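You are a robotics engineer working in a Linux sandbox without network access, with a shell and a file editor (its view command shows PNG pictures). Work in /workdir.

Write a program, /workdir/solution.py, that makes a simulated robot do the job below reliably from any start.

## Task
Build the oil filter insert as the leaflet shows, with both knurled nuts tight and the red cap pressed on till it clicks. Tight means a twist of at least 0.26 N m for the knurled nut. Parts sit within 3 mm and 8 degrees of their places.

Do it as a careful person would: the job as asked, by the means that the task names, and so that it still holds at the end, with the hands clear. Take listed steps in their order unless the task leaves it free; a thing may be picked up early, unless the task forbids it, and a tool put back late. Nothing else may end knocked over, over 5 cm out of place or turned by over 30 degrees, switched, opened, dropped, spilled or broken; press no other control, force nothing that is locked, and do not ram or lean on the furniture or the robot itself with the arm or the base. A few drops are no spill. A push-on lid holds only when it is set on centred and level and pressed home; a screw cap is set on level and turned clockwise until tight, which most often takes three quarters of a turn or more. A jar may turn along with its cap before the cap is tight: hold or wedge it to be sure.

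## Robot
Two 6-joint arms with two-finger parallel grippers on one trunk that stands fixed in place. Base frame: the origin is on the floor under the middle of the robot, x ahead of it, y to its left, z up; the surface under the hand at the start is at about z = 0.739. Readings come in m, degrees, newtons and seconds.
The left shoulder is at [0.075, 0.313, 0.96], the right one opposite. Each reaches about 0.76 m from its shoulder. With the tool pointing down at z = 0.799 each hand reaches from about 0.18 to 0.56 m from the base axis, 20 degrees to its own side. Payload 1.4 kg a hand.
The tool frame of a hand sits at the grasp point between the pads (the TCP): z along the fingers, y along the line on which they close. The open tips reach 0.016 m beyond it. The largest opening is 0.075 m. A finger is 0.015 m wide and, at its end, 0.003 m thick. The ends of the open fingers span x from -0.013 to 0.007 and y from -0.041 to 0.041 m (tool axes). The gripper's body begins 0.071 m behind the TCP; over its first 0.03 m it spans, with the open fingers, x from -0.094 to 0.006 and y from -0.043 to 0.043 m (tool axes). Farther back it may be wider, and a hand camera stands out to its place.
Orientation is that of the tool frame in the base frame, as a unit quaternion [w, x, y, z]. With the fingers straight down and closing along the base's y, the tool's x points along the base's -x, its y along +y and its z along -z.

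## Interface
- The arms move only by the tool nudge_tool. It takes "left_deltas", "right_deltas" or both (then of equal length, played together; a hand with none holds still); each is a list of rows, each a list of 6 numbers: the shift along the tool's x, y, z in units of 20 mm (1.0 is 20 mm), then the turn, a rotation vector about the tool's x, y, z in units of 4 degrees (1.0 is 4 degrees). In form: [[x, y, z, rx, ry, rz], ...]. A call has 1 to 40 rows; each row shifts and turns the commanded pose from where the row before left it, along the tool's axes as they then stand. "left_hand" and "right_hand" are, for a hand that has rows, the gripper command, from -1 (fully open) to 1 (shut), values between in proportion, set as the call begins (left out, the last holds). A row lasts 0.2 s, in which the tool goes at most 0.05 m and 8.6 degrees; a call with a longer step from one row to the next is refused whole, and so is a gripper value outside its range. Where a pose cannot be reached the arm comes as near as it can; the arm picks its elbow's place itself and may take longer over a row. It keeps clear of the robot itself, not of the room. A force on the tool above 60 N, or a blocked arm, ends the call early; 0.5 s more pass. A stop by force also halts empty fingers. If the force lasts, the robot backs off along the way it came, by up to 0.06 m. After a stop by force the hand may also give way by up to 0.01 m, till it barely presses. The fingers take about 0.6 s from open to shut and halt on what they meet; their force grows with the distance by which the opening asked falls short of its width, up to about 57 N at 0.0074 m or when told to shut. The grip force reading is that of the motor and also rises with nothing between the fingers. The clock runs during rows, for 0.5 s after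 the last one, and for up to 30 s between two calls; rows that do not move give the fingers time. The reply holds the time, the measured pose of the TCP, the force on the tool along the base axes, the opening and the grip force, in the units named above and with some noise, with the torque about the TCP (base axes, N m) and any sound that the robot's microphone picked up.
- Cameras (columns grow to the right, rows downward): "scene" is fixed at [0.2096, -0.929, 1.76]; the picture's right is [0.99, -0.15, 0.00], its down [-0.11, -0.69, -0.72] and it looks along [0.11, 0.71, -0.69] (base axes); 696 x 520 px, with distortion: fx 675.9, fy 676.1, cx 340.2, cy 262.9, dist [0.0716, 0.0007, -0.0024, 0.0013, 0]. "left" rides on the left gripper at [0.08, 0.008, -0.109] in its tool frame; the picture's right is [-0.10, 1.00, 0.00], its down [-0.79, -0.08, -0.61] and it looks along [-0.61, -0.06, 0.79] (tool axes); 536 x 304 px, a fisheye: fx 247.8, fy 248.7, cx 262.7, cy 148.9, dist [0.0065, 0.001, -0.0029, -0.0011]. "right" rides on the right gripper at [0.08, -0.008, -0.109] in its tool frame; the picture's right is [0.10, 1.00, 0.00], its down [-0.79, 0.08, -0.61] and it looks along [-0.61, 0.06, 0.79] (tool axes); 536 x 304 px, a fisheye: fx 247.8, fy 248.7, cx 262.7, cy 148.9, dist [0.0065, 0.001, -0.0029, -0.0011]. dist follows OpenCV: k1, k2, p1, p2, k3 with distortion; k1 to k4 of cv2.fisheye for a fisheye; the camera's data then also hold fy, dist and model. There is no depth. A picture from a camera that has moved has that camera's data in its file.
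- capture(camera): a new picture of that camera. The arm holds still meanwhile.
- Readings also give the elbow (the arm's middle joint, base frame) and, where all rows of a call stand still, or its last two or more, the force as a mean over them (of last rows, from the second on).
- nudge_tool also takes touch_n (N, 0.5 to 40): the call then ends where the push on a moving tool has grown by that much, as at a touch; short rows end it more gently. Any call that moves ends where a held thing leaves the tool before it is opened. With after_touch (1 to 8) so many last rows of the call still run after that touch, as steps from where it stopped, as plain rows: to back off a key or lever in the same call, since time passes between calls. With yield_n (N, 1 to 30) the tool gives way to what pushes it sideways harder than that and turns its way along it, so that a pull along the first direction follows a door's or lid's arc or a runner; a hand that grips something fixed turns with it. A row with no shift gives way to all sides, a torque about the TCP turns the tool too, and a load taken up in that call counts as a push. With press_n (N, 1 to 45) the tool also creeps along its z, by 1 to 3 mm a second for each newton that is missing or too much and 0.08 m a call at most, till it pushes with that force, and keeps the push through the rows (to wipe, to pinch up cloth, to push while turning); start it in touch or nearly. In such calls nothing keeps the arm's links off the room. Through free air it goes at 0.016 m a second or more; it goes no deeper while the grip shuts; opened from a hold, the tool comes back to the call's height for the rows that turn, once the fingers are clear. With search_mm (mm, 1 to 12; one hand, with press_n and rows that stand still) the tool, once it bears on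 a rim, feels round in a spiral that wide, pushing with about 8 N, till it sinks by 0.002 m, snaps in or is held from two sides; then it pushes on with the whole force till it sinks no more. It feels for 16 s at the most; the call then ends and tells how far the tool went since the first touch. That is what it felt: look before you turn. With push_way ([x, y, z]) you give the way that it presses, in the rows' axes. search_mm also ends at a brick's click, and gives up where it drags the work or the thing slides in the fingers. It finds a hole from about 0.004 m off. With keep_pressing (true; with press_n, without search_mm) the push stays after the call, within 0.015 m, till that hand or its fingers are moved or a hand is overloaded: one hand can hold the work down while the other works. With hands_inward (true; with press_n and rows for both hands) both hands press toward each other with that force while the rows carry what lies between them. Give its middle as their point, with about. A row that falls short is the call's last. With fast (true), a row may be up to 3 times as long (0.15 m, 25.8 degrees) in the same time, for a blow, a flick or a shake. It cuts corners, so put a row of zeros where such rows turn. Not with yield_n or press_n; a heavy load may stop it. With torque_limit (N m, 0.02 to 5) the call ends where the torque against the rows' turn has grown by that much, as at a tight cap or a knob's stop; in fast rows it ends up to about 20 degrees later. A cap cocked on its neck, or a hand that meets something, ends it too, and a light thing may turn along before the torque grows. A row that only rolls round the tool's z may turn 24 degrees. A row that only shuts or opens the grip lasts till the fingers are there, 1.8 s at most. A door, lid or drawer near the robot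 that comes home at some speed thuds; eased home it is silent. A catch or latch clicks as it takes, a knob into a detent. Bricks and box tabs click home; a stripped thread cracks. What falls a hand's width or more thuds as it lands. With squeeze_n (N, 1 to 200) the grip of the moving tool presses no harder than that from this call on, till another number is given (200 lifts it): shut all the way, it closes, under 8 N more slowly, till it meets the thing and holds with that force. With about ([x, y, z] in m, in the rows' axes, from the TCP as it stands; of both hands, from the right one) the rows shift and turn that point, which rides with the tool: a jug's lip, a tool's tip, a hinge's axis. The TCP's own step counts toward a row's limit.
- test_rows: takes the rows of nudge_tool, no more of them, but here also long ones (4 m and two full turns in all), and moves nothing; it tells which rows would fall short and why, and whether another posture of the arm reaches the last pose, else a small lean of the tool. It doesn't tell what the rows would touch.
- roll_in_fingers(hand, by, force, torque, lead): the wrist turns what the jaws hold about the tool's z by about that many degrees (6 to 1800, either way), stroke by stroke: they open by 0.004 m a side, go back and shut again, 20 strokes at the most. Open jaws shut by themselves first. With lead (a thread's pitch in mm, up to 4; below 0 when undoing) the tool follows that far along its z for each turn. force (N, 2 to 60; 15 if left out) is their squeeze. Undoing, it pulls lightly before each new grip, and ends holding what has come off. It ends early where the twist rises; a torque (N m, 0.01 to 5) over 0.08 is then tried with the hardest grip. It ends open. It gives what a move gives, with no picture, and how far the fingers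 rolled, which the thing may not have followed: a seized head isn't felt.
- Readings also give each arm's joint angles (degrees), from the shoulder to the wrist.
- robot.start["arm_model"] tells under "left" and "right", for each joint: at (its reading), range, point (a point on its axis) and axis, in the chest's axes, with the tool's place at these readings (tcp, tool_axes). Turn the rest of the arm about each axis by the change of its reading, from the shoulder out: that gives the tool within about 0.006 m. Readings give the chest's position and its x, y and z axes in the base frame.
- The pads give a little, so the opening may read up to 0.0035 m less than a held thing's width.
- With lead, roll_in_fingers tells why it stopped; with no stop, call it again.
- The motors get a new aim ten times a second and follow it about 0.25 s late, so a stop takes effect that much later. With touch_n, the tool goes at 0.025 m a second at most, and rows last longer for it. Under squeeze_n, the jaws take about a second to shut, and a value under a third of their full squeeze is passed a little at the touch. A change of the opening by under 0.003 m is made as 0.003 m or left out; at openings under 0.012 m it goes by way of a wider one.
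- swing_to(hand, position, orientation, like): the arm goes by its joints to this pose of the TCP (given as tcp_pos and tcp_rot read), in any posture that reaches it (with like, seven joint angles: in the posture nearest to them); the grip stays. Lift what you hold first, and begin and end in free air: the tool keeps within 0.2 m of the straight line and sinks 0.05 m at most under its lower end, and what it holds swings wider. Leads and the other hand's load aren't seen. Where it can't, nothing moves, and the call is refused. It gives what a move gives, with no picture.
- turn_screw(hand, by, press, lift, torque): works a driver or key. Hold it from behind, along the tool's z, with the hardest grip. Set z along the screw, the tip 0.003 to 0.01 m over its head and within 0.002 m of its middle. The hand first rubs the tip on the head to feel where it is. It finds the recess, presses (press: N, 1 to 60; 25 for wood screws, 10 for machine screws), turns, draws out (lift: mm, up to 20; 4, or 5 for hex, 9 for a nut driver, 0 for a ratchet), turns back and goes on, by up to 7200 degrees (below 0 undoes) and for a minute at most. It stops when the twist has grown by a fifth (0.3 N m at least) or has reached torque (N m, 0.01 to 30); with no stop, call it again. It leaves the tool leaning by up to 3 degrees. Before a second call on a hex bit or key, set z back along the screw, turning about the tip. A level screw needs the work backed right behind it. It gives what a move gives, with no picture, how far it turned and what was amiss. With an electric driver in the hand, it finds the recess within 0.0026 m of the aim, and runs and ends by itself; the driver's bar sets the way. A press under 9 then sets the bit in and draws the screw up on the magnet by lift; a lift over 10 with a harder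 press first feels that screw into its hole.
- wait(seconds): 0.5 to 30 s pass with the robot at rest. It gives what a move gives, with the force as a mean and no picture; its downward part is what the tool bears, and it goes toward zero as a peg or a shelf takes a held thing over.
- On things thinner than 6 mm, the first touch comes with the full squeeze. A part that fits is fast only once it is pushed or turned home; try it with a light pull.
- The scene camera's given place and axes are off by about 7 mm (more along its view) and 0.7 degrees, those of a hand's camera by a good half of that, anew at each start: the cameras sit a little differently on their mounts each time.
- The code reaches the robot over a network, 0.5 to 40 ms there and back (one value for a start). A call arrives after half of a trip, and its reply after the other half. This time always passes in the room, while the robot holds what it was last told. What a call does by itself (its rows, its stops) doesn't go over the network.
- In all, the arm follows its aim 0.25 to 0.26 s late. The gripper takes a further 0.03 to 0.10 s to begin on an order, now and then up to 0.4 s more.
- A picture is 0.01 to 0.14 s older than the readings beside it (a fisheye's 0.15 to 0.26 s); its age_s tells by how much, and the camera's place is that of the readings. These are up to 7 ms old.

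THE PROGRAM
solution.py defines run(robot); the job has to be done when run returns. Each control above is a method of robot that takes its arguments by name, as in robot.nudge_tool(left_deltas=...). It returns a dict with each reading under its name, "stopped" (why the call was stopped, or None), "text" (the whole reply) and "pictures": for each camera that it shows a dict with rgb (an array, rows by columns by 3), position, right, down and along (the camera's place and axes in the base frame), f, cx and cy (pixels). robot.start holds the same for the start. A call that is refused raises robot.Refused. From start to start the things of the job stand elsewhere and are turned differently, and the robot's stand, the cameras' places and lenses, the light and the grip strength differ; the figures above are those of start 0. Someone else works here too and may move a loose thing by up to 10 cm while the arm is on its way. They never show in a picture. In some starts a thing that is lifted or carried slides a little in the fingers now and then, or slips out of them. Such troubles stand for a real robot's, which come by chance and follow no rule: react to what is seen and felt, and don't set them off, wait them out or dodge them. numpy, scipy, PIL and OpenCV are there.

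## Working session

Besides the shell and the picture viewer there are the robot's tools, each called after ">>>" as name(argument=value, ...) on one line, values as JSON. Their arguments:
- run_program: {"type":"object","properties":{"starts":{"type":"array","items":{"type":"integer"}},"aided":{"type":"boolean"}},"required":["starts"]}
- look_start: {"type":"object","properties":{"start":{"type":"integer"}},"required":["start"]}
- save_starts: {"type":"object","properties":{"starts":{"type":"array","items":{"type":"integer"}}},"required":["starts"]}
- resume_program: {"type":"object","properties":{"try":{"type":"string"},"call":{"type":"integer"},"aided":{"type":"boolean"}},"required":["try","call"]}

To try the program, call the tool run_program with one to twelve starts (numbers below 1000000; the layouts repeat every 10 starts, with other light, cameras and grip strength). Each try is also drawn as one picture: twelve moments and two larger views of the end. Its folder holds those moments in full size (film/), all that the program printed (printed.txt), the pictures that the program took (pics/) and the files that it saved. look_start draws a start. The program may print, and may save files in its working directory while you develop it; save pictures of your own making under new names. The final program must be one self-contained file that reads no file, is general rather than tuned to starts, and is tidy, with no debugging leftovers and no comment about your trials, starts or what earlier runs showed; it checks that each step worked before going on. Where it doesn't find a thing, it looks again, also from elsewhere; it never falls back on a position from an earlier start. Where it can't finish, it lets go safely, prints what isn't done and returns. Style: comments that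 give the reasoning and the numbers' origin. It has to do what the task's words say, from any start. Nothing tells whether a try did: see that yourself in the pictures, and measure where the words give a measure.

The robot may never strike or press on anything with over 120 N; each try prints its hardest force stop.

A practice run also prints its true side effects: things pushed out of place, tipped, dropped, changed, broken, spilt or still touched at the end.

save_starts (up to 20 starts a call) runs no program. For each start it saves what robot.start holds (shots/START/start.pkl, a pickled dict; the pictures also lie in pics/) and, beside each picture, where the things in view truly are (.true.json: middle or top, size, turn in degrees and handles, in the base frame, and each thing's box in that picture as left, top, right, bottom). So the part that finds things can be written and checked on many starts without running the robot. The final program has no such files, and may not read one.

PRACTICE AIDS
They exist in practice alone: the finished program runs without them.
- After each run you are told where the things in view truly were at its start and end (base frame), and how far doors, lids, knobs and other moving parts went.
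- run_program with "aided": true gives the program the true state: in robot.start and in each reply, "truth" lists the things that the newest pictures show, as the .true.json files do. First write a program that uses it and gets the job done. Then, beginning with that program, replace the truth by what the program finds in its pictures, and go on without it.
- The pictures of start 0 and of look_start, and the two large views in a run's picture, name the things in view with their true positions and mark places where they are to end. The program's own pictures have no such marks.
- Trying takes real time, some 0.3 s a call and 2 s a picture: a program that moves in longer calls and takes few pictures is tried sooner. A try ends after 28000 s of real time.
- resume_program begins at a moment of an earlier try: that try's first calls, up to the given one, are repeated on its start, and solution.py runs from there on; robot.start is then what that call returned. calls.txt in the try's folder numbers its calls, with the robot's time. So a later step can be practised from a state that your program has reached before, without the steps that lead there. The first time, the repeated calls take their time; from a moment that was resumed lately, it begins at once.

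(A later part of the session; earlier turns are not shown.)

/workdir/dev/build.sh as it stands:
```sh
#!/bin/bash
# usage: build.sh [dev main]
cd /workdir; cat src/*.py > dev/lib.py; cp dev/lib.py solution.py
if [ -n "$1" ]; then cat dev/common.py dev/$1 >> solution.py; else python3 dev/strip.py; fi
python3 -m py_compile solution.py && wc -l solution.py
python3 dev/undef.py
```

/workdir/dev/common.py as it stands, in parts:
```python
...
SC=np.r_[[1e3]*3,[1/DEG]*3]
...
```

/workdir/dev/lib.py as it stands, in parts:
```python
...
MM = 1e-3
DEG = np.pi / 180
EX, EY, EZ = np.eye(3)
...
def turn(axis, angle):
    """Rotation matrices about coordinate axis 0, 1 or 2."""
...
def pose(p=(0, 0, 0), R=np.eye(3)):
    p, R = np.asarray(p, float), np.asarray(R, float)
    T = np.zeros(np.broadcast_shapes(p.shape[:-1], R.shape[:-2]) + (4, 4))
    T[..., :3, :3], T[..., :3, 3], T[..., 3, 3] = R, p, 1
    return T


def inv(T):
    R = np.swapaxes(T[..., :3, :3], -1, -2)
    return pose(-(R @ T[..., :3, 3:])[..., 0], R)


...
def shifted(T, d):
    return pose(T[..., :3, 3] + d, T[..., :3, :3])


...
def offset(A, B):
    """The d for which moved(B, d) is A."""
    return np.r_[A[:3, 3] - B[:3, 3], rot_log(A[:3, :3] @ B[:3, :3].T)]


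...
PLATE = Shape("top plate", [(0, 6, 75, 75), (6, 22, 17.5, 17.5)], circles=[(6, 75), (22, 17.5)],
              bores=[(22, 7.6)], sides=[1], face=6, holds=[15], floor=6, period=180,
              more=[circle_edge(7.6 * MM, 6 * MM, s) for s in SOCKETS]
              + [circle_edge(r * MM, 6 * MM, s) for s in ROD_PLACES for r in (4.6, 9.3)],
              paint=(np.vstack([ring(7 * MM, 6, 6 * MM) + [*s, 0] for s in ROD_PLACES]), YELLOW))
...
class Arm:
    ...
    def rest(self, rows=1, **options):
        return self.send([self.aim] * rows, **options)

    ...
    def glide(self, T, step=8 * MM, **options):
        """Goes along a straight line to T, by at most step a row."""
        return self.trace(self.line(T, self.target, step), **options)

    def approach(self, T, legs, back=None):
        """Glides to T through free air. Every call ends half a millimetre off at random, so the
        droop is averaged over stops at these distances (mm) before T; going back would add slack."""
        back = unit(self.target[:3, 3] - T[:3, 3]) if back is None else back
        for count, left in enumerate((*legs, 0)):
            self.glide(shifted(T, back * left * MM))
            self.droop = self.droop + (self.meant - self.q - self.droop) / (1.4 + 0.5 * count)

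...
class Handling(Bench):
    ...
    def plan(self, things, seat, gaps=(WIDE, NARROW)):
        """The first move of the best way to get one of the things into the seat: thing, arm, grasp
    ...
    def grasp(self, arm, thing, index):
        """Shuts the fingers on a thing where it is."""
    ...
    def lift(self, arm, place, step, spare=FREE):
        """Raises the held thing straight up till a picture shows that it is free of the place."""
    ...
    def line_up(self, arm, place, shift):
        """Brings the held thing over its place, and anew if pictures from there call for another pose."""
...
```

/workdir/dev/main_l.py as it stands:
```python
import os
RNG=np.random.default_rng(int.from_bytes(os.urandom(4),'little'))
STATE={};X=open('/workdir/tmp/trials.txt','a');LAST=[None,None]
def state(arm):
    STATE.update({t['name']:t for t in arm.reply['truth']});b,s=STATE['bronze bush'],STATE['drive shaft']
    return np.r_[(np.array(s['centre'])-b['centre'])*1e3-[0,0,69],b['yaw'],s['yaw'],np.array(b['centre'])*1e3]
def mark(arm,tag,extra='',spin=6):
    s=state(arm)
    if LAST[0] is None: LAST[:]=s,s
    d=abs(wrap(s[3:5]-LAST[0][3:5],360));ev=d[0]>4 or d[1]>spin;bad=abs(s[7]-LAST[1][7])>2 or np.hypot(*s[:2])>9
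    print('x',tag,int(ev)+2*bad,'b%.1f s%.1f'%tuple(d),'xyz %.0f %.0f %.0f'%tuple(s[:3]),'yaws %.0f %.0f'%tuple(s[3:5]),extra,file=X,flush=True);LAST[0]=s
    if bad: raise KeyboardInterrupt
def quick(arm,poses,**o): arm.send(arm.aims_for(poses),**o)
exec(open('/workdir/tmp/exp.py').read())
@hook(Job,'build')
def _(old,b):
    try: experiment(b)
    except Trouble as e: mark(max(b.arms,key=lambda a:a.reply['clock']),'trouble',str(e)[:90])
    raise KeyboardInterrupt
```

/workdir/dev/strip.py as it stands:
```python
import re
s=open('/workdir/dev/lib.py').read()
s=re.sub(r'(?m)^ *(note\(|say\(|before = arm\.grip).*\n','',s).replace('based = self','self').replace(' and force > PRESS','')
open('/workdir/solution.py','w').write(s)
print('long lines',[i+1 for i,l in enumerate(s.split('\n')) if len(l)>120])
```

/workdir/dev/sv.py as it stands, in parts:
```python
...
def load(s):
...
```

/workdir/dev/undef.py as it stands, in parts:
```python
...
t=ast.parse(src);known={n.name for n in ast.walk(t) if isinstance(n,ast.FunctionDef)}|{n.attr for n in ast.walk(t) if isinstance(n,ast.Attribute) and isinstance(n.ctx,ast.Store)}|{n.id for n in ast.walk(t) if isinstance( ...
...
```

```bash
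cd /workdir/dev; cat t104.py t106.py t102.py t103.py t92.py logs.py rec.py; ls ../runs | awk -F_ '{print $1}' | uniq -c | tr '\n' ' '
```

```text
"""bush yaw against the base, and whether an event followed"""
import pickle,glob,sys,numpy as np,lib,ck,re
from lib import *
class R: n=0
for f in sorted(sum([glob.glob('../runs/%s*/log.pkl'%p) for p in sys.argv[1:]],[])):
    try: log=pickle.load(open(f,'rb'))
    except Exception: continue
    S={};out=[];z0=None;last=-9;base=[]
    for n,k,a,r in log:
        tr=r.get('truth') or [];T={t['name']:t for t in tr};old=dict(S);S.update(T)
        if 'bronze bush' not in S or 'drive shaft' not in S: continue
        b,s=(np.array(S[k]['centre'])*1e3 for k in('bronze bush','drive shaft'))
        if z0 is None and np.hypot(*(b-s)[:2])<4 and 60<(s-b)[2]<110: z0=b[2];n0=n;c0=b;done=0
        if z0 is None: continue
        for t in tr:
            d=np.array(t['centre'])*1e3-c0
            if t['name'] in('filter candle','distance tube') and abs(np.hypot(*d[:2])-60)<3 and abs(d[2]-51)<3: base.append(tuple(d[:2]))
        d=[abs((S[k]['yaw']-old[k]['yaw']+180)%360-180) for k in('bronze bush','drive shaft')]
        if d[0]>6 and n-last>3 and not done:
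            out.append((old['bronze bush']['yaw'],'EV+%d'%(n-n0)));last=n
            if abs(b[2]-z0)>3 or np.hypot(*(b-s)[:2])>8: done=1
    if z0 is None: continue
    if not done: out.append((S['bronze bush']['yaw'],'ok+%d'%(n-n0)))
    y=np.nan
    if len(set(base))>3:
        P=np.array(list(set(base)));c=np.linalg.lstsq(np.c_[2*P,np.ones(len(P))],(P**2).sum(1),rcond=None)[0][:2]
        y=np.angle(np.exp(10j*np.arctan2(*(P-c).T[::-1])).mean()*-1)/10/DEG
    print(f[8:-8].replace('_start','/'),'base %.1f'%y,'; '.join('%.0f rel %.1f %s'%(a,(a-y)%30,t) for a,t in out[:4]))
"""force stops with the plate on"""
import pickle,glob,sys,re,numpy as np
from scipy.spatial.transform import Rotation
np.set_printoptions(precision=0,suppress=True,linewidth=200)
for f in sorted(sum([glob.glob('../runs/%s*/log.pkl'%p) for p in sys.argv[1:]],[])):
    try: log=pickle.load(open(f,'rb'))
    except Exception: continue
    S={}
    for n,k,a,r in log:
        if k=='capture': continue
        old=dict(S);S.update({t['name']:t for t in r.get('truth') or []})
        if not {'bronze bush','top plate','drive shaft','gear wheel','retaining cap'}<=set(old): continue
        P={k:np.array(v['centre'])*1e3 for k,v in old.items()};c=P['top plate']
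        if abs(c[2]-P['bronze bush'][2]-113.5)>3: continue
        d=[abs((S[k]['yaw']-old[k]['yaw']+180)%360-180) for k in('bronze bush','drive shaft')]
        m=re.search(r'limit at (\d+) N',r.get('stopped') or '')
        if d[0]>6 or d[1]>8 or m:
            h='left' if 'left_deltas' in a else 'right';rows=np.array(a.get(h+'_deltas',[[0]*6]));w,*x=r[h+'_tcp_rot'];R=Rotation.from_quat([*x,w]).as_matrix()
            print(f[8:-8].replace('_start','/'),n,len(rows),R@rows[:,:3].sum(0)*20,'gear %.0f cap %.0f'%(P['gear wheel'][2]-c[2]-18.5,P['retaining cap'][2]-c[2]-33.5),'b%.0f s%.0f'%tuple(d),'dz %.0f'%(S['drive shaft']['centre'][2]*1e3-c[2]+44.5),a.get(h+'_hand',''),(r.get('stopped') or '')[11:17],m and m[1])
"""RUN lo hi: motion + bush/shaft/plate truth"""
import pickle,sys,numpy as np
from scipy.spatial.transform import Rotation
np.set_printoptions(precision=1,suppress=True,linewidth=200)
run=sys.argv[1];lo,hi=map(int,sys.argv[2:4]);prev={};t0=0
print('==',run)
for n,k,a,r in pickle.load(open('../runs/%s/log.pkl'%run,'rb')):
    if k=='capture': continue
    for h in('left','right'):
        p=np.array(r[h+'_tcp_pos'])*1e3
        if lo<=n<=hi and h+'_deltas' in a:
            rows=np.array(a[h+'_deltas']);w,*x=r[h+'_tcp_rot'];R=Rotation.from_quat([*x,w]).as_matrix()
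            T={t['name'].split()[-1][0]:t for t in r['truth'] if t['name'] in('bronze bush','drive shaft','top plate')[:2+(n>400)]}
            print(n,len(rows),'%.1fs'%(r['clock']-t0),'cmd',R@rows[:,:3].sum(0)*20,'got',p-prev[h],'F',np.array(r[h+'_ft_force']),'w%.1f'%(r[h+'_width']*1e3),*['%s%s %.0f'%(k,(np.array(t['centre'])*1e3)%100,t['yaw']) for k,t in T.items()],(r['stopped'] or '')[:18],r.get('heard') or '')
        prev[h]=p
    t0=r['clock']
"""summary of tmp/trials.txt"""
import collections,sys,numpy as np
R=collections.defaultdict(list)
for l in open('/workdir/tmp/trials.txt'):
    w=l.split();R[w[0],w[1]].append(w)
print('; '.join('%s %d/%d/%d'%(k[1],sum(int(w[2])>1 for w in R[k]),sum(int(w[2])>0 for w in R[k]),len(R[k])) for k in sorted(R)),'(bad/events/n)')
for k in sorted(R):
    o=np.array([[float(x) for x in w[10:16]] for w in R[k] if 'off' in w and w[2]=='0' and 'TROUBLE' not in w])
    if len(o) and k[1] in sys.argv: print(k[1],'median',np.median(o,0).round(1),'sd',o.std(0).round(1))
"""natural rattles of bush and shaft"""
import pickle,glob,sys,numpy as np
for f in sorted(sum([glob.glob('../runs/%s*/log.pkl'%p) for p in sys.argv[1:]],[])):
    try: log=pickle.load(open(f,'rb'))
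    except Exception: continue
    S={};out=[];z0=None;last=-9;bz=[]
    for n,k,a,r in log:
        T={t['name']:t for t in r.get('truth') or []};old=dict(S);S.update(T)
        if 'bronze bush' not in S or 'drive shaft' not in S: continue
        b,s=(np.array(S[k]['centre'])*1e3 for k in('bronze bush','drive shaft'))
        if z0 is None and np.hypot(*(b-s)[:2])<4 and 60<(s-b)[2]<110: z0=b[2];n0=n;c0=b
        if z0 is None: continue
        d=[abs((S[k]['yaw']-old[k]['yaw']+180)%360-180) for k in('bronze bush','drive shaft')]
        if (d[0]>6 or d[1]>8) and n-last>3:
            lv=lambda k,h:round(old[k]['centre'][2]*1e3-z0-h) if k in old and np.hypot(*(np.array(old[k]['centre'])*1e3-c0)[:2])<6 else None
            ph=[(k[0],v) for k,h in(('drive shaft',69),('top plate',113.5),('gear wheel',132),('retaining cap',147.5)) if (v:=lv(k,h)) is not None]
            h='left' if 'left_deltas' in a else 'right'
            out.append('%d(+%d)%s b%.0f s%.0f dz%.0f/%.0f%s%s'%(n,n-n0,ph[-1:] and '%s%d'%ph[-1],*d,b[2]-z0,s[2]-z0-69,' open' if a.get(h+'_hand',1)<1 else '',' STOP'*bool(r.get('stopped'))));last=n
            if abs(b[2]-z0)>3 or np.hypot(*(b-s)[:2])>8: break
    print(f[8:-8].replace('_start','/'),'-' if z0 is None else '; '.join(out[:4]))
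from sv import *
def track(log,name,q0=None):
    """per nudge call of this arm: rows as poses relative to the aim before, and the readings after"""
    a=Arm.__new__(Arm);a.name=name;a.side=1 if name=='left' else -1;a.foot=np.array([.06,.3*a.side,.96]);out=[]
    for n,k,args,r in log:
        if k=='nudge_tool' and name+'_deltas' in args:
            a.read(r);T=[np.eye(4)]
            for row in np.array(args[name+'_deltas']): T.append(T[-1]@pose(row[:3]*.02,rot_exp(row[3:]*4*DEG)))
            out.append((n,np.array(T),a.q.copy(),r))
    return out
import pickle,time,numpy as np
class Rec:
    """proxy that counts and logs the calls"""
    def __init__(s,robot,n=0): s._r=robot;s.start=robot.start;s.Refused=robot.Refused;s.n=n;s.log=[]
    def __getattr__(s,k):
        if k.startswith('_'): raise AttributeError(k)
        f=getattr(s._r,k)
        def call(**a):
            r=f(**a);s.n+=1
            s.log.append((s.n,k,a,{x:y for x,y in r.items() if x!='pictures'}));return r
        return call
      1 002       1 003       1 004       3 005       1 006       1 007       1 008      10 009       1 010       1 011       1 012       1 013       1 014       1 015       1 016      10 017       1 018       1 019       1 020       1 021      10 022       1 023       1 024       1 025       1 026      10 027       1 028       1 029       9 030       1 031       2 032      10 033       6 034       1 035       1 036       1 037       1 038       1 039       1 040       1 041       1 042       1 043       1 044       1 045       1 046       1 047       1 048      10 049       1 050       1 051       1 052       1 053       1 055      10 056       2 057      10 058      10 059       1 060       1 061       1 062       1 063       1 064       1 065       1 066       1 067       1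 068       1 069       1 070       1 071       1 072       1 073       1 074 
```

```bash
cd /workdir; cat src/h_bench.py
```

```text
# ---------------------------------------------------------------- the bench as the robot knows it

WORK_AREA = ((-0.25, -0.47), (0.29, 0.495))  # the part of the bench that belongs to this job
SEEN = 0.5  # a thing that is there shows 0.65 to 0.9 of its outline, and chance edges up to 0.4
TINTED = 0.45  # about halfway from grey to the hue of a part that has one
NEAR = [1.2 * MM, 1.2 * MM, 0.5 * MM]  # how far a thing may seem to be off when it is seen anew from near by


def level_shifts(most):
    side = np.arange(-most, most + 1e-6, 0.5 * MM)
    return grid(side, side, [0.0])


def clearest(views, outline_of, thing):
    """The four views that show the most of a thing from the nearest."""
    return sorted(views, key=lambda view: -len(outline_of(view, thing.T)) / norm(view.eye - thing.middle) ** 2)[:4]


class Bench:
    """Both arms, what they have found on the bench, and the ways of looking at it."""
    FIRST_GUESS = np.array([0.53, 0.03, 0.737])  # the middle of the bench's work area, in the robot's frame
    # Until the bench has been looked over, the hands stay short of its back and above all of it:
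    # the tallest part in its rack is 0.167 high.
    UNSEEN = np.vstack([post((0, 0), 2.0, 0.2), post((0.6, 0), 0, 0.5, (0.5, 2))])

    def __init__(self, robot):
        self.rng = np.random.default_rng(0)
        self.arms = [Arm(robot, name, self.FIRST_GUESS) for name in ("left", "right")]
        self.fixed = [Thing(BASE, np.eye(4)), Thing(BASE_FOOT, np.eye(4))]
        self.fixed += [Thing(ROD, upright([*place, DISC_TOP])) for place in ROD_PLACES]
        # A seat on the base or a slot in a rack is filled when it is among the things.
        self.seats = [Thing(shape, upright([*place, foot * MM]), depth * MM, mouth * MM)
                      for shape, places, foot, depth, mouth in STEPS for place in places]
        self.things, self.slots, self.views = list(self.fixed), [], []
        self.fences = self.UNSEEN

    def other(self, arm):
        return self.arms[arm is self.arms[0]]

    def posts(self, arm, without=()):
        stand = arm.model.stand
        # The robot's own platform is 0.24 x 0.84 m and ends 0.067 m under the shoulders.
        platform = post(point(stand, [-0.02, -0.3 * arm.side, 0]), 20 * MM, stand[2, 3] - 0.05,
                        (0.12, 0.42), yaw_of(stand))
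        shoulder = post(stand[:3, 3], SHOULDER + LINK_RADIUS, stand[2, 3] + LINK_RADIUS)
        # The shaft stands loose in its bush and leaps if it is brushed, so it is given a wider berth.
        berth = np.array([0, 0, 0, 0, 0, 3, 3]) * MM
        things = [t.shape.posts(t.T) + berth * (t.shape is SHAFT) for t in self.standing(without)]
        return np.vstack([platform, shoulder, self.fences, *things])

    def standing(self, without=()):
        return [t for t in self.things if t not in without and all(t is not arm.held for arm in self.arms)]

    def space(self, arm, without=()):
        return Space(arm, self.posts(arm, without), self.other(arm))

    def go(self, arm, goal, opening=None):
        """Takes the arm to a posture. The fingers change to opening at whichever end has room."""
        space = self.space(arm)
        early = opening if opening and space.clearance(arm.q, opening) > 10 * MM else None
        corners = space.route(goal, early or arm.width, self.rng)
        if corners is None:
            raise Trouble(f"the {arm.name} arm finds no clear way")
        arm.follow(corners, opening=early)
        if opening != early:
            arm.rest(3, opening=opening)

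    def outlooks(self, arm, low, high, count=4000):
        """Postures with the tool between the corners low and high, turned in many ways."""
        place = self.rng.uniform(low, high, (count, 3))
        away = place - arm.model.stand[:3, 3]
        swing, lean, roll = self.rng.uniform([-60, 0, -50], [60, 65, 50], (count, 3)).T * DEG
        R = attitude(np.arctan2(away[:, 1], away[:, 0]) + swing, lean) @ turn(2, roll)
        q, room = arm.model.joints(pose(place, R))
        return q[room > 4 * DEG]

    def roomy(self, arm, q):
        return q[self.space(arm).clearance(q, OPEN) > 20 * MM]

    def in_sight(self, arm, q, points, border=12):
        """Which points the hand's camera would have in its picture at each posture, and from how far."""
        lens = View(arm.first_picture, np.eye(4), hand_blockers(arm.width, arm.model.mount))
        seen = apply(inv(arm.model.camera(q)), points)
        sight = lens.framed(lens.pixels(seen), border)
        sight[sight] = lens.sees(seen[sight])
        return sight, norm(seen, axis=-1)

    def columns(self, without=()):
        """All that can hide something from a camera."""
        held = [Thing(arm.held.shape, arm.carried) for arm in self.arms if arm.held and arm.held not in without]
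        return np.vstack([t.shape.columns(shifted(t.T, -2 * MM * EZ), MM) for t in self.standing(without) + held])

    def sight_base(self, arm, view):
        """Improves the arm's model, and with it the view's pose, where the view shows the base."""
        prior, columns = arm.model.base_belief(arm.q), self.columns()
        doubt = np.sqrt(np.diag(np.linalg.inv(prior)))[:3].max()
        start = coarse_base(view, min(3 * doubt + 6 * MM, 0.18)) if doubt > 2 * MM else np.eye(4)
        fit = Fit([view], lambda v, T: BASE.outline(v, T, carry_columns(T, columns)), np.eye(4), prior, start,
                  (7, 5, 3, 2, 1.5, 1.5) if doubt > 2 * MM else (3, 2, 1.5, 1.5))
        if fit.count < 60 or fit.support < 0.6:
            return False
        arm.model.add_base(arm.q, view.T, fit)
        view.T = arm.model.camera(arm.q)
        return True

    def sight_fingers(self, arm, views):
        """The fingers in the hand's own pictures tell how its camera sits."""
        own = [View(view.picture, arm.model.mount) for view in views]
        outline = lambda view, T: carried(T, finger_outline(arm.width))
        side = np.arange(-12, 13) * MM
        start, _ = best_pose(own[:3], outline, np.eye(4), pose(grid(side, side, side[::2])))
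        fit = Fit(own, outline, np.eye(4), belief(6 * MM, 0.6 * DEG), start)
        if fit.support < 0.5:
            raise Trouble(f"the {arm.name} camera does not show the fingers")
        arm.model.add_fingers(arm.model.mount, fit)

    def calibrate(self, arm, wanted=9):
        """Looks at the base from the postures that tell the most about the arm."""
        views = []
        for _ in range(3 * wanted):
            # Until the base has been seen, its place is in doubt by a hand's width.
            rim = ring(80 * MM, 8, DISC_TOP) * (1 if views else [1.6, 2, 1])
            q = self.outlooks(arm, [-0.3, -0.35, 0.23], [0.06, 0.35, 0.36], 20000)
            eye = arm.model.camera(q)[:, :3, 3] - DISC_TOP * EZ
            q = q[(norm(eye, axis=1) < 0.43) & (eye[:, 2] > 0.58 * norm(eye, axis=1))]
            q = self.roomy(arm, q[np.argsort(-self.in_sight(arm, q, rim)[0].sum(1))[:80]])
            q = q[:50 if views else 1]
            gain = [arm.model.news(posture) - stride(posture, arm.q) for posture in q]
            self.go(arm, q[np.argmax(gain)])
            view = arm.look()
            if self.sight_base(arm, view):
                views.append((arm.q, view))
            if len(views) == wanted:
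                break
        else:
            raise Trouble(f"the {arm.name} camera does not find the base")
        self.sight_fingers(arm, [view for _, view in views])
        for q, view in views:
            view.T = arm.model.camera(q)
            self.views.append(view)

    def survey(self, arm, spots, times=2, most=8):
        """Takes pictures until each of the spots has been seen that many times from near by."""
        seen = np.zeros(len(spots))
        for view in self.views:
            seen += view.sees(spots, self.columns()) & (norm(spots - view.eye, axis=1) < 0.45)
        low, high = spots[:, 1].min() - 0.1, spots[:, 1].max() + 0.1
        q = self.roomy(arm, self.outlooks(arm, [-0.32, low, 0.23], [0.08, high, 0.34]))
        sight, far = self.in_sight(arm, q, spots)
        sight &= (far < 0.45) & (arm.model.camera(q)[:, 2:3, 3] - spots[:, 2] > 0.55 * far)
        eyes = arm.model.camera(q)[:, :3, 3]
        for _ in range(most):
            gain = sight @ np.maximum(times - seen, 0) ** 2
            if gain.max() < 0.02 * len(spots):
                break
            best = np.argmax(gain * (1 - 0.3 * stride(q, arm.q)))
            self.go(arm, q[best])
            view = arm.look()
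            self.sight_base(arm, view)
            self.views.append(view)
            seen += sight[best] & view.sees(spots, self.columns())
            sight[norm(eyes - eyes[best], axis=1) < 60 * MM] = False

    def locate(self, thing, views, shifts, spread):
        """Fits a thing that is where it was noted, or at one of the shifts, give or take spread."""
        shape, columns = thing.shape, self.columns([thing])
        outline = lambda view, T: shape.outline(view, T, columns)
        views = clearest(views, outline, thing)
        starts = best_pose(views, outline, thing.T, shifted(thing.T, shifts))[0], thing.T
        prior = belief(spread, [2e-3, 2e-3, 5 * DEG if shape.period or abs(thing.T[2, 2]) < 0.9 else 1e-4])
        there, here = (Fit(views, outline, start, prior, windows=(3, 2, 1.5, 1.5)) for start in starts)
        return here if here.support > there.support + 0.03 else there

    def lacking(self, shape):
        return KIT[shape] - sum(thing.shape is shape for thing in self.things)

    def find(self, shape, zone=WORK_AREA):
        """Adds to the things those lacking of this shape that stand upright in the zone."""
        columns = self.columns()
        face = shape.edges[abs(shape.edges[:, 2] - shape.face) < MM]
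        yaws = np.arange(0, shape.period + 1e-6, 2 * MM / norm(face[:, :2], axis=1).max())
        on_bench = belief([3 * MM, 3 * MM, 0.3 * MM], [1e-4, 1e-4, 3 * DEG if shape.period else 1e-4])
        chart, fits = Chart(self.views, *zone, shape.face, columns), []
        spots, hue = shape.paint or (face[:, :3], np.zeros(3))
        score = lambda T: chart.edges_met(carried(T, face)) + chart.painted(apply(T, spots), hue)
        for T in chart.peaks(score, yaws, KIT[shape] + 5, max(shape.radius / 2, 8 * MM)):
            near = [view for view in self.views if norm(view.eye - T[:3, 3]) < 0.5]
            fit = Fit(near, lambda v, T: shape.outline(v, T, columns), T, on_bench, windows=(3, 2, 1.5))
            if fit.support > SEEN and shape.tint(near, fit.T, columns) > TINTED:
                fits.append(fit)
        for fit in sorted(fits, key=lambda fit: -fit.support):
            if self.lacking(shape) > 0 and self.elbow_room(Thing(shape, fit.T)) > -6 * MM:
                note('found ' + shape.name[:4], np.r_[fit.T[:3, 3], 0, 0, 0], int(fit.support * 100))
                self.things.append(Thing(shape, fit.T))

    def guesses(self, shape, views, low, high, earlier=()):
        """Where the edges that no known thing accounts for suggest a part of this shape: pairs of
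        a support and a thing, the likeliest first."""
        for view in views:
            edges = np.vstack([t.shape.outline(view, t.T, self.columns([t])) for t in self.standing()])
            dashes = view.pixels(edges[:, None, :3] + edges[:, None, 3:6] * [[-2.5 * MM], [2.5 * MM]])
            view.novel = cv2.polylines(np.ones(view.size[::-1], np.uint8), np.int32(dashes.round()), False, 0, 2)
        posts = np.vstack([t.shape.posts(t.T) for t in self.standing()])
        search = Search(views, low, high, posts, self.fences, self.columns())
        weighed = [self.weigh(Thing(shape, T), views, propped) for rest in shape.rests for propped in (0, 1)
                   for T in search.poses(shape, rest, propped, self.rng)]
        weighed += [self.weigh(guess, views, 1) for guess in earlier]
        return [guess[1:] for guess in sorted(weighed, key=lambda guess: -guess[0])]

    def weigh(self, guess, views, propped):
        """Fits a guess to the views. Returns how far it stands out from chance, its support and the thing."""
        shape, columns = guess.shape, self.columns()

        def outline(view, T):
            edges = shape.outline(view, T, columns)
            return edges[sample(view.novel, view.pixels(edges[:, :3])) > 0]

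        views, T = clearest(views, outline, guess), guess.T
        prior = belief(2 * MM, [(2 + 6 * propped) * DEG] * 2 + [2 * DEG if shape.period else 1e-4], T[:3, :3])
        # The rim, by which it was guessed, tells little about a slide along the axis or a spin round it.
        slides, spins = np.outer(np.arange(-8, 8.1, 0.5) * MM, EZ), turn(2, np.arange(0, shape.period + 1e-6, DEG))
        changes = np.vstack([pose(slides), pose(R=spins)])
        for windows in ((6, 3), (3, 2)):
            T = Fit(views, outline, best_pose(views, outline, T, T @ changes)[0], prior, windows=windows).T
        # Each view is a pixel or so off in its own way.
        fits = [Fit([view], outline, T, 16 * prior, windows=(2, 1.5)) for view in views]
        count = sum(fit.count for fit in fits) + 5
        support = sum(fit.support * fit.count for fit in fits) / count * (shape.tint(views, T, columns) > TINTED)
        # Chance edges support a third of an outline, and more where a prop leaves the pose freer.
        return (support - 0.33 - 0.1 * propped) * np.sqrt(count), support, Thing(shape, T)

    def seek(self, shape):
        """Examines the three spots where a fallen part most likely is; tells if it was found."""
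        tried = []
        for _, guess in self.guesses(shape, self.views, *WORK_AREA):
            if len(tried) < 3 and all(norm(guess.middle - middle) > 30 * MM for middle in tried):
                if self.examine(guess):
                    return True
                tried.append(guess.middle)
        return False

    def examine(self, guess):
        """Looks closely for a part about where it is guessed to be, and adds it to the things if it is there."""
        self.things = self.standing([guess]) + [guess]
        views, reach = self.close_views(guess), guess.shape.height / 4 + 15 * MM
        self.things.remove(guess)
        support, thing = self.guesses(guess.shape, views, *guess.middle[:2] + [[-reach], [reach]], [guess])[0]
        note('sought ' + thing.shape.name[:4], np.r_[thing.middle, 0, 0, 0], round(lean_of(thing.T) / DEG), int(support * 100), '')
        if support > SEEN:
            self.things.append(Thing(thing.shape, thing.T, self.depth_of(thing)))
        return support > SEEN

    def depth_of(self, thing):
        """How far a thing has to rise to be clear of those among which it has fallen."""
        rises = np.arange(0, 0.16, 0.01)
        return rises[np.argmax([self.elbow_room(Thing(thing.shape, shifted(thing.T, (rise + FREE) * EZ))) > 5 * MM
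                                for rise in rises])]

    def close_views(self, thing, count=3):
        """Pictures of a thing from near by and from several sides."""
        arm, columns = self.arms[int(thing.middle[1] < 0)], self.columns([thing])
        self.stand_aside(self.other(arm))
        marks = apply(thing.T, np.outer([0, 0.5, 1], thing.shape.height * EZ))
        low = [*thing.middle[:2] - [0.22, 0.15], marks[:, 2].max() + 0.07]
        q = self.outlooks(arm, low, np.add(low, [0.3, 0.3, 0.12]), 20000)
        sight, far = self.in_sight(arm, q, marks, 30)
        eyes, views = arm.model.camera(q)[:, :3, 3], []
        free = [~pierces(0 * eyes + mark, eyes - mark, columns).any(1) for mark in marks]
        merit = (sight & np.transpose(free)).sum(1) - 10 * far.mean(1)
        best = np.argsort(-merit)[:600]
        q, eyes, merit = q[best], eyes[best], merit[best] - 10 * (self.space(arm).clearance(q[best], OPEN) < 20 * MM)
        for _ in range(count):
            self.go(arm, q[merit.argmax()])
            views.append(arm.look())
            self.sight_base(arm, views[-1])
            merit = merit - 1.5 * np.exp(-(norm(eyes - views[-1].eye, axis=1) / 0.1) ** 2)
        return views

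    def elbow_room(self, thing):
        """The least gap between a thing and all others."""
        posts = np.vstack([self.fences] + [t.shape.posts(t.T) for t in self.standing([thing])])
        balls = thing.shape.balls
        return post_gaps(apply(thing.T[None], balls[:, :3]), balls[:, 3], posts).min()

    def check_seats(self, step):
        """Notes which seats are filled, up to those of the step's shape. What is under a part that
        is there cannot have left; a part that sits too high counts as a loose one."""
        noted, there = self.things, []
        self.things = self.fixed + [seat for seat in self.seats if seat in noted or seat.shape is step]
        for seat in self.things[:len(self.fixed) - 1:-1]:
            if any(norm((other.place - seat.place)[:2]) < other.shape.radius for other in there):
                there.append(seat)
                continue
            fit = self.locate(seat, self.views, np.outer(np.arange(-10 * MM, seat.depth + 3 * MM, MM), EZ), MM)
            note('seat ' + seat.shape.name[:4], offset(fit.T, seat.T), int(fit.support * 100))
            # The edges of its neighbours can pass for a part, so one that was not put there has to show more.
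            shows, high = fit.support > SEEN + 0.1 * (seat not in noted), fit.T[2, 3] - seat.place[2]
            if shows and seat.shape is CAP:
                self.raise_top(high)
            if shows and fit.T[2, 3] - seat.place[2] < 4 * MM:
                there.append(seat)
                continue
            self.things.remove(seat)
            if shows:
                self.things.append(Thing(seat.shape, fit.T, seat.depth - high))

    def raise_top(self, rise):
        """The seats of gear and cap ride on the shaft, which may leap and stick in the plate."""
        for seat in self.seats[-2:]:
            seat.T = shifted(seat.T, rise * EZ)

    def sight_square(self, view):
        """Sees how the loose shaft is turned, and whether it sticks 9 mm high, for the gear's seat."""
        plate, gear = (next(seat for seat in self.seats if seat.shape is shape) for shape in (PLATE, GEAR))
        hub = point(self.locate(plate, [view], level_shifts(3 * MM), NEAR).T, PLATE.height * EZ)
        held = self.columns(self.standing())

        def outline(view, T):
            edges, pin = carried(T, SQUARE), np.r_[point(T, 15 * MM * EZ), EZ, 9.5 * MM, 2.5 * MM]
            facing = ((view.eye - edges[:, :3]) * edges[:, 6:9]).sum(1) > 0
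            return edges[facing & view.sees(edges[:, :3], np.vstack([held, pin]))]

        prior = belief([0.4 * MM, 0.4 * MM, 0.2 * MM], [1e-4, 1e-4, 3 * DEG])
        starts = [upright(hub + rise * MM * EZ, yaw_of(gear.T) + yaw * DEG)
                  for rise, yaw in grid([0.5, 9.5], np.arange(-42, 43, 6))]
        fit = max((Fit([view], outline, T, prior, windows=(2, 1.5)) for T in starts), key=lambda fit: fit.support)
        note('square', offset(fit.T, gear.T), round(offset(fit.T, gear.T)[5] / DEG), int(fit.support * 100))
        self.raise_top(fit.T[2, 3] - gear.place[2])
        gear.T = fit.T

    def check_slots(self):
        self.slots = [Thing(shape, rack.T @ pose(np.array(place) * MM), depth * MM)
                      for rack in self.things for shape, place, depth in STOWAGE.get(rack.shape, ())]
        likely = [slot for slot in self.slots if self.lacking(slot.shape) > 0]
        self.things += likely
        for slot in likely:
            fit = self.locate(slot, self.views, level_shifts(2 * MM), MM)
            note('slot ' + slot.shape.name[:4], offset(fit.T, slot.T), int(fit.support * 100))
            if fit.support < SEEN:
                self.things.remove(slot)

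    def find_leaflet(self):
        """The white leaflet is about 0.42 x 0.3 m and leans back; a flight of steps covers it."""
        foot, columns = line_edge(-0.21 * EY, 0.21 * EY, -EX), self.columns()
        chart = Chart(self.views, (0.04, -0.45), (0.3, 0.45), 0, columns)
        T = chart.peaks(lambda T: chart.edges_met(carried(T, foot)), np.arange(-25, 25, 0.4) * DEG, 1, 0.05)[0]
        shift, lean = grid(np.arange(150, 280) * MM, np.arange(15, 45, 0.5) * DEG).T
        sides = []
        for out in (EY, -EY):
            edge = line_edge(0 * EZ, 0.12 * EZ, out, -1)
            outline = lambda view, T: carried(T, edge)[view.sees(apply(T, edge[:, :3]), columns)]
            sides.append(best_pose(self.views, outline, T @ pose(0.21 * out, turn(1, 30 * DEG)),
                                   T @ pose(np.outer(shift, out), turn(1, lean)))[0])
        sheet, half = np.mean(sides, 0), norm(offset(*sides)[:3]) / 2
        note('leaflet', offset(T, T), *lean_of(np.array(sides)) / DEG, half * 2e3)
        steps = [post(point(sheet, z * EZ) + 0.2 * T[:3, 0], 0, (z + 0.035) * sheet[2, 2], (0.2, half), yaw_of(T))
                 for z in np.arange(10) * 0.035]
        # Left and right of the work area lie the things of other jobs, the taller ones toward the back.
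        (_, right), (_, left) = WORK_AREA
        self.fences = np.vstack(steps + [post((x, y), 0, top, (0.25, 0.3))
                                         for y in (right - 0.28, left + 0.31) for x, top in ((0, 0.04), (0.31, 0.15))])

    def take_stock(self, step):
        """Notes anew all that the views show: on the base, in the racks and loose on the bench."""
        self.check_seats(step)
        if step is None:
            self.find_leaflet()
        self.find(RACK)
        self.find(HOLDER)
        self.check_slots()
        for shape in (PLATE, GEAR, BUSH, NUT, CAP):
            if self.lacking(shape) > 0:
                self.find(shape)

    def look_around(self, step=None):
        """Looks over the whole work area, and again from elsewhere while something is lacking."""
        for times in (2, 4):
            for arm in self.arms:
                self.stand_aside(self.other(arm))
                self.survey(arm, grid(np.arange(-0.24, 0.17, 0.04), np.arange(0, 0.5, 0.04) * arm.side, [0.015]), times)
            known = np.array([thing.place for thing in self.things])
            self.take_stock(step)
            # From afar, a small part that has tumbled onto another face can pass for upright.
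            for thing in self.standing(self.seats) if step else ():
                if len(thing.shape.rests) > 2 and norm(known - thing.place, axis=1).min() > 4 * MM:
                    self.examine(thing)
            for shape in WEIGHTS:
                while self.lacking(shape) > 0 and self.seek(shape):
                    print(f"Found a stray {shape.name}.")
            if max(map(self.lacking, KIT)) <= 0:
                break
        self.views = []

    def stand_aside(self, arm):
        place = arm.model.stand[:3, 3] * [1, 1, 0] + [0.27, 0.17 * arm.side, 0.3]
        goal = arm.model.joints(pose(place, attitude(30 * DEG * arm.side, 25 * DEG)))[0]
        if abs(goal - arm.q).max() > 3 * DEG:
            self.go(arm, goal)

    def get_ready(self):
        for arm in self.arms:
            place = arm.tool[:3, 3]
            arm.glide(pose([*place[:2], max(place[2], 0.26)], attitude(0, 12 * DEG)), 20 * MM, opening=OPEN)
        for arm in self.arms:
            self.stand_aside(arm)
        for arm in self.arms:
            self.calibrate(arm)
            if arm is self.arms[0]:
                other = self.other(arm)
                other.model.given_stand = pose(point(arm.model.stand, other.foot - arm.foot))
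                other.model.solve()
            self.stand_aside(arm)
```

```bash
cd /workdir/dev; cat > t108.py <<'E'
"""state at the plate's descent, and whether an event followed"""
import pickle,glob,sys,numpy as np
for f in sorted(sum([glob.glob('../runs/%s*/log.pkl'%p) for p in sys.argv[1:]],[])):
    try: log=pickle.load(open(f,'rb'))
    except Exception: continue
    S={};st=None;ev='';calls=0;t0=None;mx=np.zeros(2)
    for n,k,a,r in log:
        if k=='capture': continue
        old=dict(S);S.update({t['name']:t for t in r.get('truth') or []})
        if not {'bronze bush','top plate','drive shaft'}<=set(old): continue
        b,s,p=(np.array(old[k]['centre'])*1e3 for k in('bronze bush','drive shaft','top plate'))
        p1=np.array(S['top plate']['centre'])*1e3
        if st is None and abs((s-b)[2]-69)<2 and np.hypot(*(p1-b)[:2])<8 and (p1-b)[2]-113.5<36:
            st=[old[k]['yaw'] for k in('bronze bush','drive shaft')]+[S['top plate']['yaw']];n0=n;lean=(s-b)[:2];t0=r['clock']
        if st is None: continue
        d=np.array([abs((S[k]['yaw']-old[k]['yaw']+180)%360-180) for k in('bronze bush','drive shaft')]);mx=np.maximum(mx,d)
        if (d[0]>6 or d[1]>8) and not ev: ev='EV +%d lv %.0f'%(n-n0,(p-b)[2]-113.5)
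        if n>n0+22: break
    if st: print(f[8:-8].replace('_start','/'),n0,'s-p %.0f b-p %.0f s-b %.0f'%((st[1]-st[2]+45)%90-45,(st[0]-st[2])%30,(st[1]-st[0])%30),'lean %.0f %.0f'%tuple(lean),'max %.0f %.0f'%tuple(mx),ev)
E
python3 t108.py 017 022 027 032 033 049 056 058 059
```

```text
032/0 524 s-p 1 b-p 15 s-b 16 lean 0 1 max 0 0 
032/28 554 s-p 2 b-p 21 s-b 11 lean 0 -1 max 0 0 
033/30 535 s-p 0 b-p 19 s-b 11 lean 0 0 max 0 0 
033/31 539 s-p 0 b-p 8 s-b 22 lean 0 1 max 0 0 
033/32 549 s-p -4 b-p 3 s-b 23 lean 0 0 max 0 0 
033/33 543 s-p 32 b-p 18 s-b 14 lean 0 1 max 0 0 
033/35 685 s-p 0 b-p 17 s-b 13 lean 0 -1 max 21 124 EV +1 lv 36
033/37 535 s-p 0 b-p 23 s-b 7 lean 1 0 max 0 0 
033/38 541 s-p 0 b-p 17 s-b 13 lean 0 0 max 0 0 
049/40 508 s-p 1 b-p 14 s-b 17 lean 0 0 max 0 0 
049/42 509 s-p -1 b-p 10 s-b 19 lean 0 0 max 0 0 
049/43 507 s-p 0 b-p 16 s-b 14 lean 1 0 max 0 0 
049/44 509 s-p -1 b-p 27 s-b 2 lean 0 -1 max 0 0 
049/45 509 s-p -1 b-p 19 s-b 10 lean 0 -1 max 83 84 EV +2 lv 36
049/47 505 s-p -2 b-p 15 s-b 13 lean 0 0 max 0 0 
049/48 520 s-p 0 b-p 17 s-b 13 lean 0 0 max 0 0 
056/52 805 s-p -11 b-p 9 s-b 10 lean 0 -1 max 0 1 
056/53 814 s-p 30 b-p 21 s-b 9 lean 0 0 max 0 0 
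056/54 835 s-p -1 b-p 21 s-b 8 lean 0 0 max 114 153 EV +1 lv 26
056/55 696 s-p -2 b-p 8 s-b 20 lean 0 0 max 0 0 
056/58 589 s-p 1 b-p 11 s-b 20 lean 0 0 max 85 164 EV +1 lv 24
056/59 581 s-p 0 b-p 9 s-b 21 lean 0 -1 max 0 0 
058/62 1386 s-p -10 b-p 20 s-b 0 lean 0 0 max 0 0 
058/63 734 s-p 41 b-p 15 s-b 26 lean 1 0 max 0 0 
058/64 1069 s-p -1 b-p 2 s-b 27 lean 0 0 max 0 1 
058/66 1095 s-p 0 b-p 23 s-b 7 lean 0 -1 max 0 0 
058/67 1179 s-p -1 b-p 24 s-b 5 lean 0 -1 max 0 0 
058/70 858 s-p -21 b-p 19 s-b 20 lean 0 0 max 0 0 
058/71 1057 s-p -27 b-p 21 s-b 12 lean -1 0 max 0 1 
059/72 514 s-p -1 b-p 9 s-b 20 lean 0 0 max 0 0 
059/73 570 s-p 0 b-p 16 s-b 14 lean 1 -1 max 9 6 EV +3 lv 0
059/75 509 s-p -35 b-p 24 s-b 1 lean 0 0 max 0 0 
059/76 534 s-p 0 b-p 18 s-b 12 lean 1 0 max 0 0 
059/77 522 s-p 0 b-p 24 s-b 6 lean 0 0 max 166 35 EV +1 lv 28
059/80 511 s-p 0 b-p 25 s-b 5 lean 0 -1 max 0 0 
059/81 518 s-p 0 b-p 8 s-b 22 lean 0 0 max 163 61 EV +3 lv -0
```

```bash
cd /workdir; cp tmp/exp.py tmp/exp_rock.py; cat > tmp/exp.py <<'E'
def take_plate(b):
    seat=next(s for s in b.seats if s.shape is PLATE)
    thing,arm,index,place=b.plan([t for t in b.things if t.shape is PLATE],seat)
    b.grasp(arm,thing,index);b.lift(arm,thing,4*MM);goal=b.line_up(arm,place,0*EZ)
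    return arm,goal,place
def experiment(b):
    arm,goal,place=take_plate(b)
    at=lambda h,yaw=0,x=0,y=0: shifted(goal,np.r_[x,y,h]*MM)@pose(R=turn(2,yaw*DEG))@inv(arm.grip)
    err=lambda: 'off '+' '.join('%.1f'%x for x in offset(arm.carried,goal)*SC)
    for yaw in YAWS:
        arm.approach(at(39,yaw),(12,4,2),EZ);mark(arm,'hover',err())
        arm.glide(at(28,yaw));mark(arm,'in%d'%yaw,err())
        for k in range(8):
            a=RNG.uniform(0,7);d=np.r_[np.cos(a),np.sin(a)]*1.8
            quick(arm,[at(28,yaw,*(s*d)) for s in(1,1,-1,-1,0)]);mark(arm,'W%d'%yaw,err())
        arm.glide(at(45,yaw));mark(arm,'out%d'%yaw,err())
YAWS=[22,15,-7,0]
E
: > tmp/trials.txt; dev/build.sh main_l.py
```

```text
2260 solution.py
UNDEFINED experiment in _
ATTR? fit any 1733
```

>>> resume_program(try="059_start77", call=503, aided=true)

```text
start 77: the program ran to its end; ended at 1052 s after 70 calls; force stops 0; side effects: cf top is still touched; picture: runs/075_start77/film.png
truly, at the start (base frame, m): filter candle middle [0.372, 0.3, 0.815], turned -92.0 degrees; filter candle middle [0.428, 0.298, 0.815], turned -92.0 degrees; filter candle middle [0.37, 0.244, 0.815], turned -92.0 degrees; filter candle middle [0.426, 0.242, 0.815], turned -92.0 degrees; filter candle middle [0.489, -0.063, 0.815], turned -73.0 degrees; filter candle middle [0.543, -0.047, 0.815], turned -73.0 degrees; filter candle middle [0.506, -0.117, 0.815], turned -73.0 degrees; filter candle middle [0.56, -0.1, 0.815], turned -73.0 degrees; distance tube middle [0.535, 0.511, 0.825], turned -84.0 degrees; distance tube middle [0.547, 0.396, 0.825], turned -84.0 degrees; bronze bush middle [0.33, 0.011, 0.758], turned 0.0 degrees; drive shaft middle [0.541, 0.454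, 0.83], turned -84.0 degrees; top plate middle [0.496, -0.264, 0.754], turned 108.0 degrees; gear wheel middle [0.347, -0.24, 0.75], turned 151.0 degrees; retaining cap middle [0.577, 0.26, 0.751], turned 59.0 degrees; knurled nut middle [0.427, -0.043, 0.751], turned 101.0 degrees
truly, at the end (base frame, m): filter candle middle [0.583, 0.081, 0.831], turned -109.0 degrees; filter candle middle [0.484, 0.138, 0.831], turned -69.0 degrees; filter candle middle [0.578, 0.118, 0.831], turned -126.0 degrees; filter candle middle [0.553, 0.145, 0.831], turned -104.0 degrees; filter candle middle [0.493, 0.042, 0.831], turned -64.0 degrees; filter candle middle [0.468, 0.069, 0.831], turned -42.0 degrees; filter candle middle [0.564, 0.049, 0.831], turned -64.0 degrees; filter candle middle [0.465, 0.106, 0.831], turned -49.0 degrees; distance tube middle [0.53, 0.033, 0.833], turned -125.0 degrees; distance tube middle [0.518, 0.153, 0.833], turned -84.0 degrees; bronze bush middle [0.524, 0.093, 0.781], turned 32.0 degrees; drive shaft middle [0.523, 0.093, 0.85], turned -27.0 degrees; top plate middle [0.523, 0.092, 0.937], turned 96.0 degrees; gear wheel middle [0.347, -0.24, 0.75], turned 151.0 degrees; retaining cap middle [0.577, 0.26, 0.751], turned 59.0 degrees; knurled nut middle [0.427, -0.043, 0.751], turned 101.0 degrees
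```

```bash
cd /workdir; cut -c1-110 tmp/trials.txt
```

```text
x hover 0 b0.0 s0.0 xyz 0 0 -0 yaws 30 -84 off -0.8 0.5 39.4 0.2 -0.0 22.2
x in22 0 b0.0 s0.0 xyz 0 0 -0 yaws 30 -84 off 0.6 0.8 30.5 0.0 -0.1 21.8
x W22 0 b0.0 s0.0 xyz 0 0 -0 yaws 30 -84 off -0.2 -0.2 27.2 -0.3 -0.1 21.8
x W22 0 b0.0 s0.0 xyz 0 0 -0 yaws 30 -84 off 0.0 0.9 28.7 -0.3 -0.2 22.0
x W22 0 b0.0 s0.0 xyz 0 0 -0 yaws 30 -84 off -0.3 0.6 29.6 -0.3 -0.2 21.8
x W22 1 b2.0 s57.0 xyz -1 0 -0 yaws 32 -27 off -0.9 0.0 27.9 -0.4 0.1 22.1
x W22 0 b0.0 s0.0 xyz -1 0 -0 yaws 32 -27 off 0.3 1.5 30.5 -0.3 -0.2 22.1
x W22 0 b0.0 s0.0 xyz -1 0 -0 yaws 32 -27 off 0.7 1.4 29.6 0.0 -0.1 21.9
x W22 0 b0.0 s0.0 xyz -1 0 -0 yaws 32 -27 off 0.2 0.5 26.0 -0.3 0.1 21.9
x W22 0 b0.0 s0.0 xyz -1 0 -0 yaws 32 -27 off 1.3 0.5 26.9 -0.1 -0.2 22.1
x out22 0 b0.0 s0.0 xyz -1 0 -0 yaws 32 -27 off 1.3 1.1 45.3 -0.1 -0.1 22.1
x hover 0 b0.0 s0.0 xyz -1 0 -0 yaws 32 -27 off -0.3 -0.1 37.4 -0.1 -0.1 15.1
x in15 0 b0.0 s0.0 xyz -1 0 -0 yaws 32 -27 off 0.0 0.8 29.6 0.1 0.1 15.0
x W15 0 b0.0 s0.0 xyz -1 0 -0 yaws 32 -27 off 1.7 0.1 29.2 0.1 0.0 15.1
x W15 0 b0.0 s0.0 xyz -1 0 -0 yaws 32 -27 off 0.4 1.3 28.5 -0.0 -0.1 15.1
x W15 0 b0.0 s0.0 xyz -1 0 -0 yaws 32 -27 off 0.7 0.7 27.7 0.0 -0.1 15.0
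x W15 0 b0.0 s0.0 xyz -1 0 -0 yaws 32 -27 off 1.1 -0.2 29.3 -0.0 -0.1 14.9
x W15 0 b0.0 s0.0 xyz -1 0 -0 yaws 32 -27 off 0.4 0.2 28.4 -0.0 -0.0 14.9
x W15 0 b0.0 s0.0 xyz -1 0 -0 yaws 32 -27 off 0.7 0.3 28.7 0.0 -0.3 14.9
x W15 0 b0.0 s0.0 xyz -1 0 -0 yaws 32 -27 off 0.0 -0.4 26.7 -0.1 -0.0 14.9
x W15 0 b0.0 s0.0 xyz -1 0 -0 yaws 32 -27 off -0.3 -0.4 29.0 -0.2 0.0 14.9
x out15 0 b0.0 s0.0 xyz -1 0 -0 yaws 32 -27 off -0.5 -0.1 44.1 -0.0 -0.0 14.8
x hover 0 b0.0 s0.0 xyz -1 0 -0 yaws 32 -27 off -0.3 -0.1 41.9 0.1 0.1 -7.3
x in-7 0 b0.0 s0.0 xyz -1 0 -0 yaws 32 -27 off -0.3 -0.6 26.0 -0.2 0.0 -6.9
x W-7 0 b0.0 s0.0 xyz -1 0 -0 yaws 32 -27 off 0.7 -0.3 27.5 -0.2 -0.1 -6.9
x W-7 0 b0.0 s0.0 xyz -1 0 -0 yaws 32 -27 off 1.6 0.1 27.1 -0.0 -0.3 -7.0
x W-7 0 b0.0 s0.0 xyz -1 0 -0 yaws 32 -27 off 0.6 0.1 27.2 -0.1 0.0 -6.8
x W-7 0 b0.0 s0.0 xyz -1 0 -0 yaws 32 -27 off 1.1 0.1 30.2 0.2 -0.2 -7.3
x W-7 0 b0.0 s0.0 xyz -1 0 -0 yaws 32 -27 off -0.2 -1.2 24.4 -0.1 0.0 -7.2
x W-7 0 b0.0 s0.0 xyz -1 0 -0 yaws 32 -27 off -0.0 2.3 28.6 0.1 -0.1 -6.7
x W-7 0 b0.0 s0.0 xyz -1 0 -0 yaws 32 -27 off 1.2 -1.2 26.2 0.1 0.1 -7.3
x W-7 0 b0.0 s0.0 xyz -1 0 -0 yaws 32 -27 off -0.0 0.1 27.5 0.0 0.1 -7.2
x out-7 0 b0.0 s0.0 xyz -1 0 -0 yaws 32 -27 off -0.0 0.3 44.7 -0.0 -0.0 -7.0
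x hover 0 b0.0 s0.0 xyz -1 0 -0 yaws 32 -27 off 0.4 0.3 39.3 0.1 0.1 -0.2
x in0 0 b0.0 s0.0 xyz -1 0 -0 yaws 32 -27 off 0.5 -0.6 26.7 -0.0 -0.4 0.0
x W0 0 b0.0 s0.0 xyz -1 0 -0 yaws 32 -27 off -1.1 0.2 27.4 0.1 -0.0 0.1
x W0 0 b0.0 s0.0 xyz -1 0 -0 yaws 32 -27 off 0.4 -1.0 28.0 0.1 -0.5 -0.1
x W0 0 b0.0 s0.0 xyz -1 0 -0 yaws 32 -27 off -0.2 -0.2 27.4 0.2 -0.2 0.1
x W0 0 b0.0 s0.0 xyz -1 0 -0 yaws 32 -27 off -0.6 -1.0 26.3 0.2 0.0 -0.0
x W0 0 b0.0 s0.0 xyz -1 0 -0 yaws 32 -27 off -0.3 -1.2 26.8 -0.2 -0.2 0.3
x W0 0 b0.0 s0.0 xyz -1 0 -0 yaws 32 -27 off 0.3 -0.3 29.2 0.2 -0.3 0.0
x W0 0 b0.0 s0.0 xyz -1 0 -0 yaws 32 -27 off 0.2 -0.6 29.0 0.1 -0.4 -0.1
x W0 0 b0.0 s0.0 xyz -1 0 -0 yaws 32 -27 off 0.0 -1.3 27.3 0.1 -0.3 0.1
x out0 0 b0.0 s0.0 xyz -1 0 -0 yaws 32 -27 off -0.3 -1.8 43.0 0.0 -0.3 0.1
```

```bash
cd /workdir; cp tmp/exp.py tmp/exp_plate.py; cp tmp/exp_rock.py tmp/exp.py; cat >> tmp/exp.py <<'E'
def experiment(b):
    arm,T,w=around(b,b.seats[1])
    mark(arm,'start');arm.rest(3,opening=w+4*MM);mark(arm,'narrow','w %.1f'%(arm.width*1e3))
    for push in(1.5,2.5,3.5,4.5):
        a=(arm.width-w)/2+push*MM
        for k in range(10):
            quick(arm,[T@pose((-1)**k*a*EY)]*3);mark(arm,'rock%.1f'%push,'F '+str(np.array(arm.reply[arm.name+'_ft_force']))+str(offset(arm.tool,T)[:3]*1e3))
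E
: > tmp/trials.txt; dev/build.sh main_l.py
```

```text
2260 solution.py
UNDEFINED experiment in _
ATTR? fit any 1733
```

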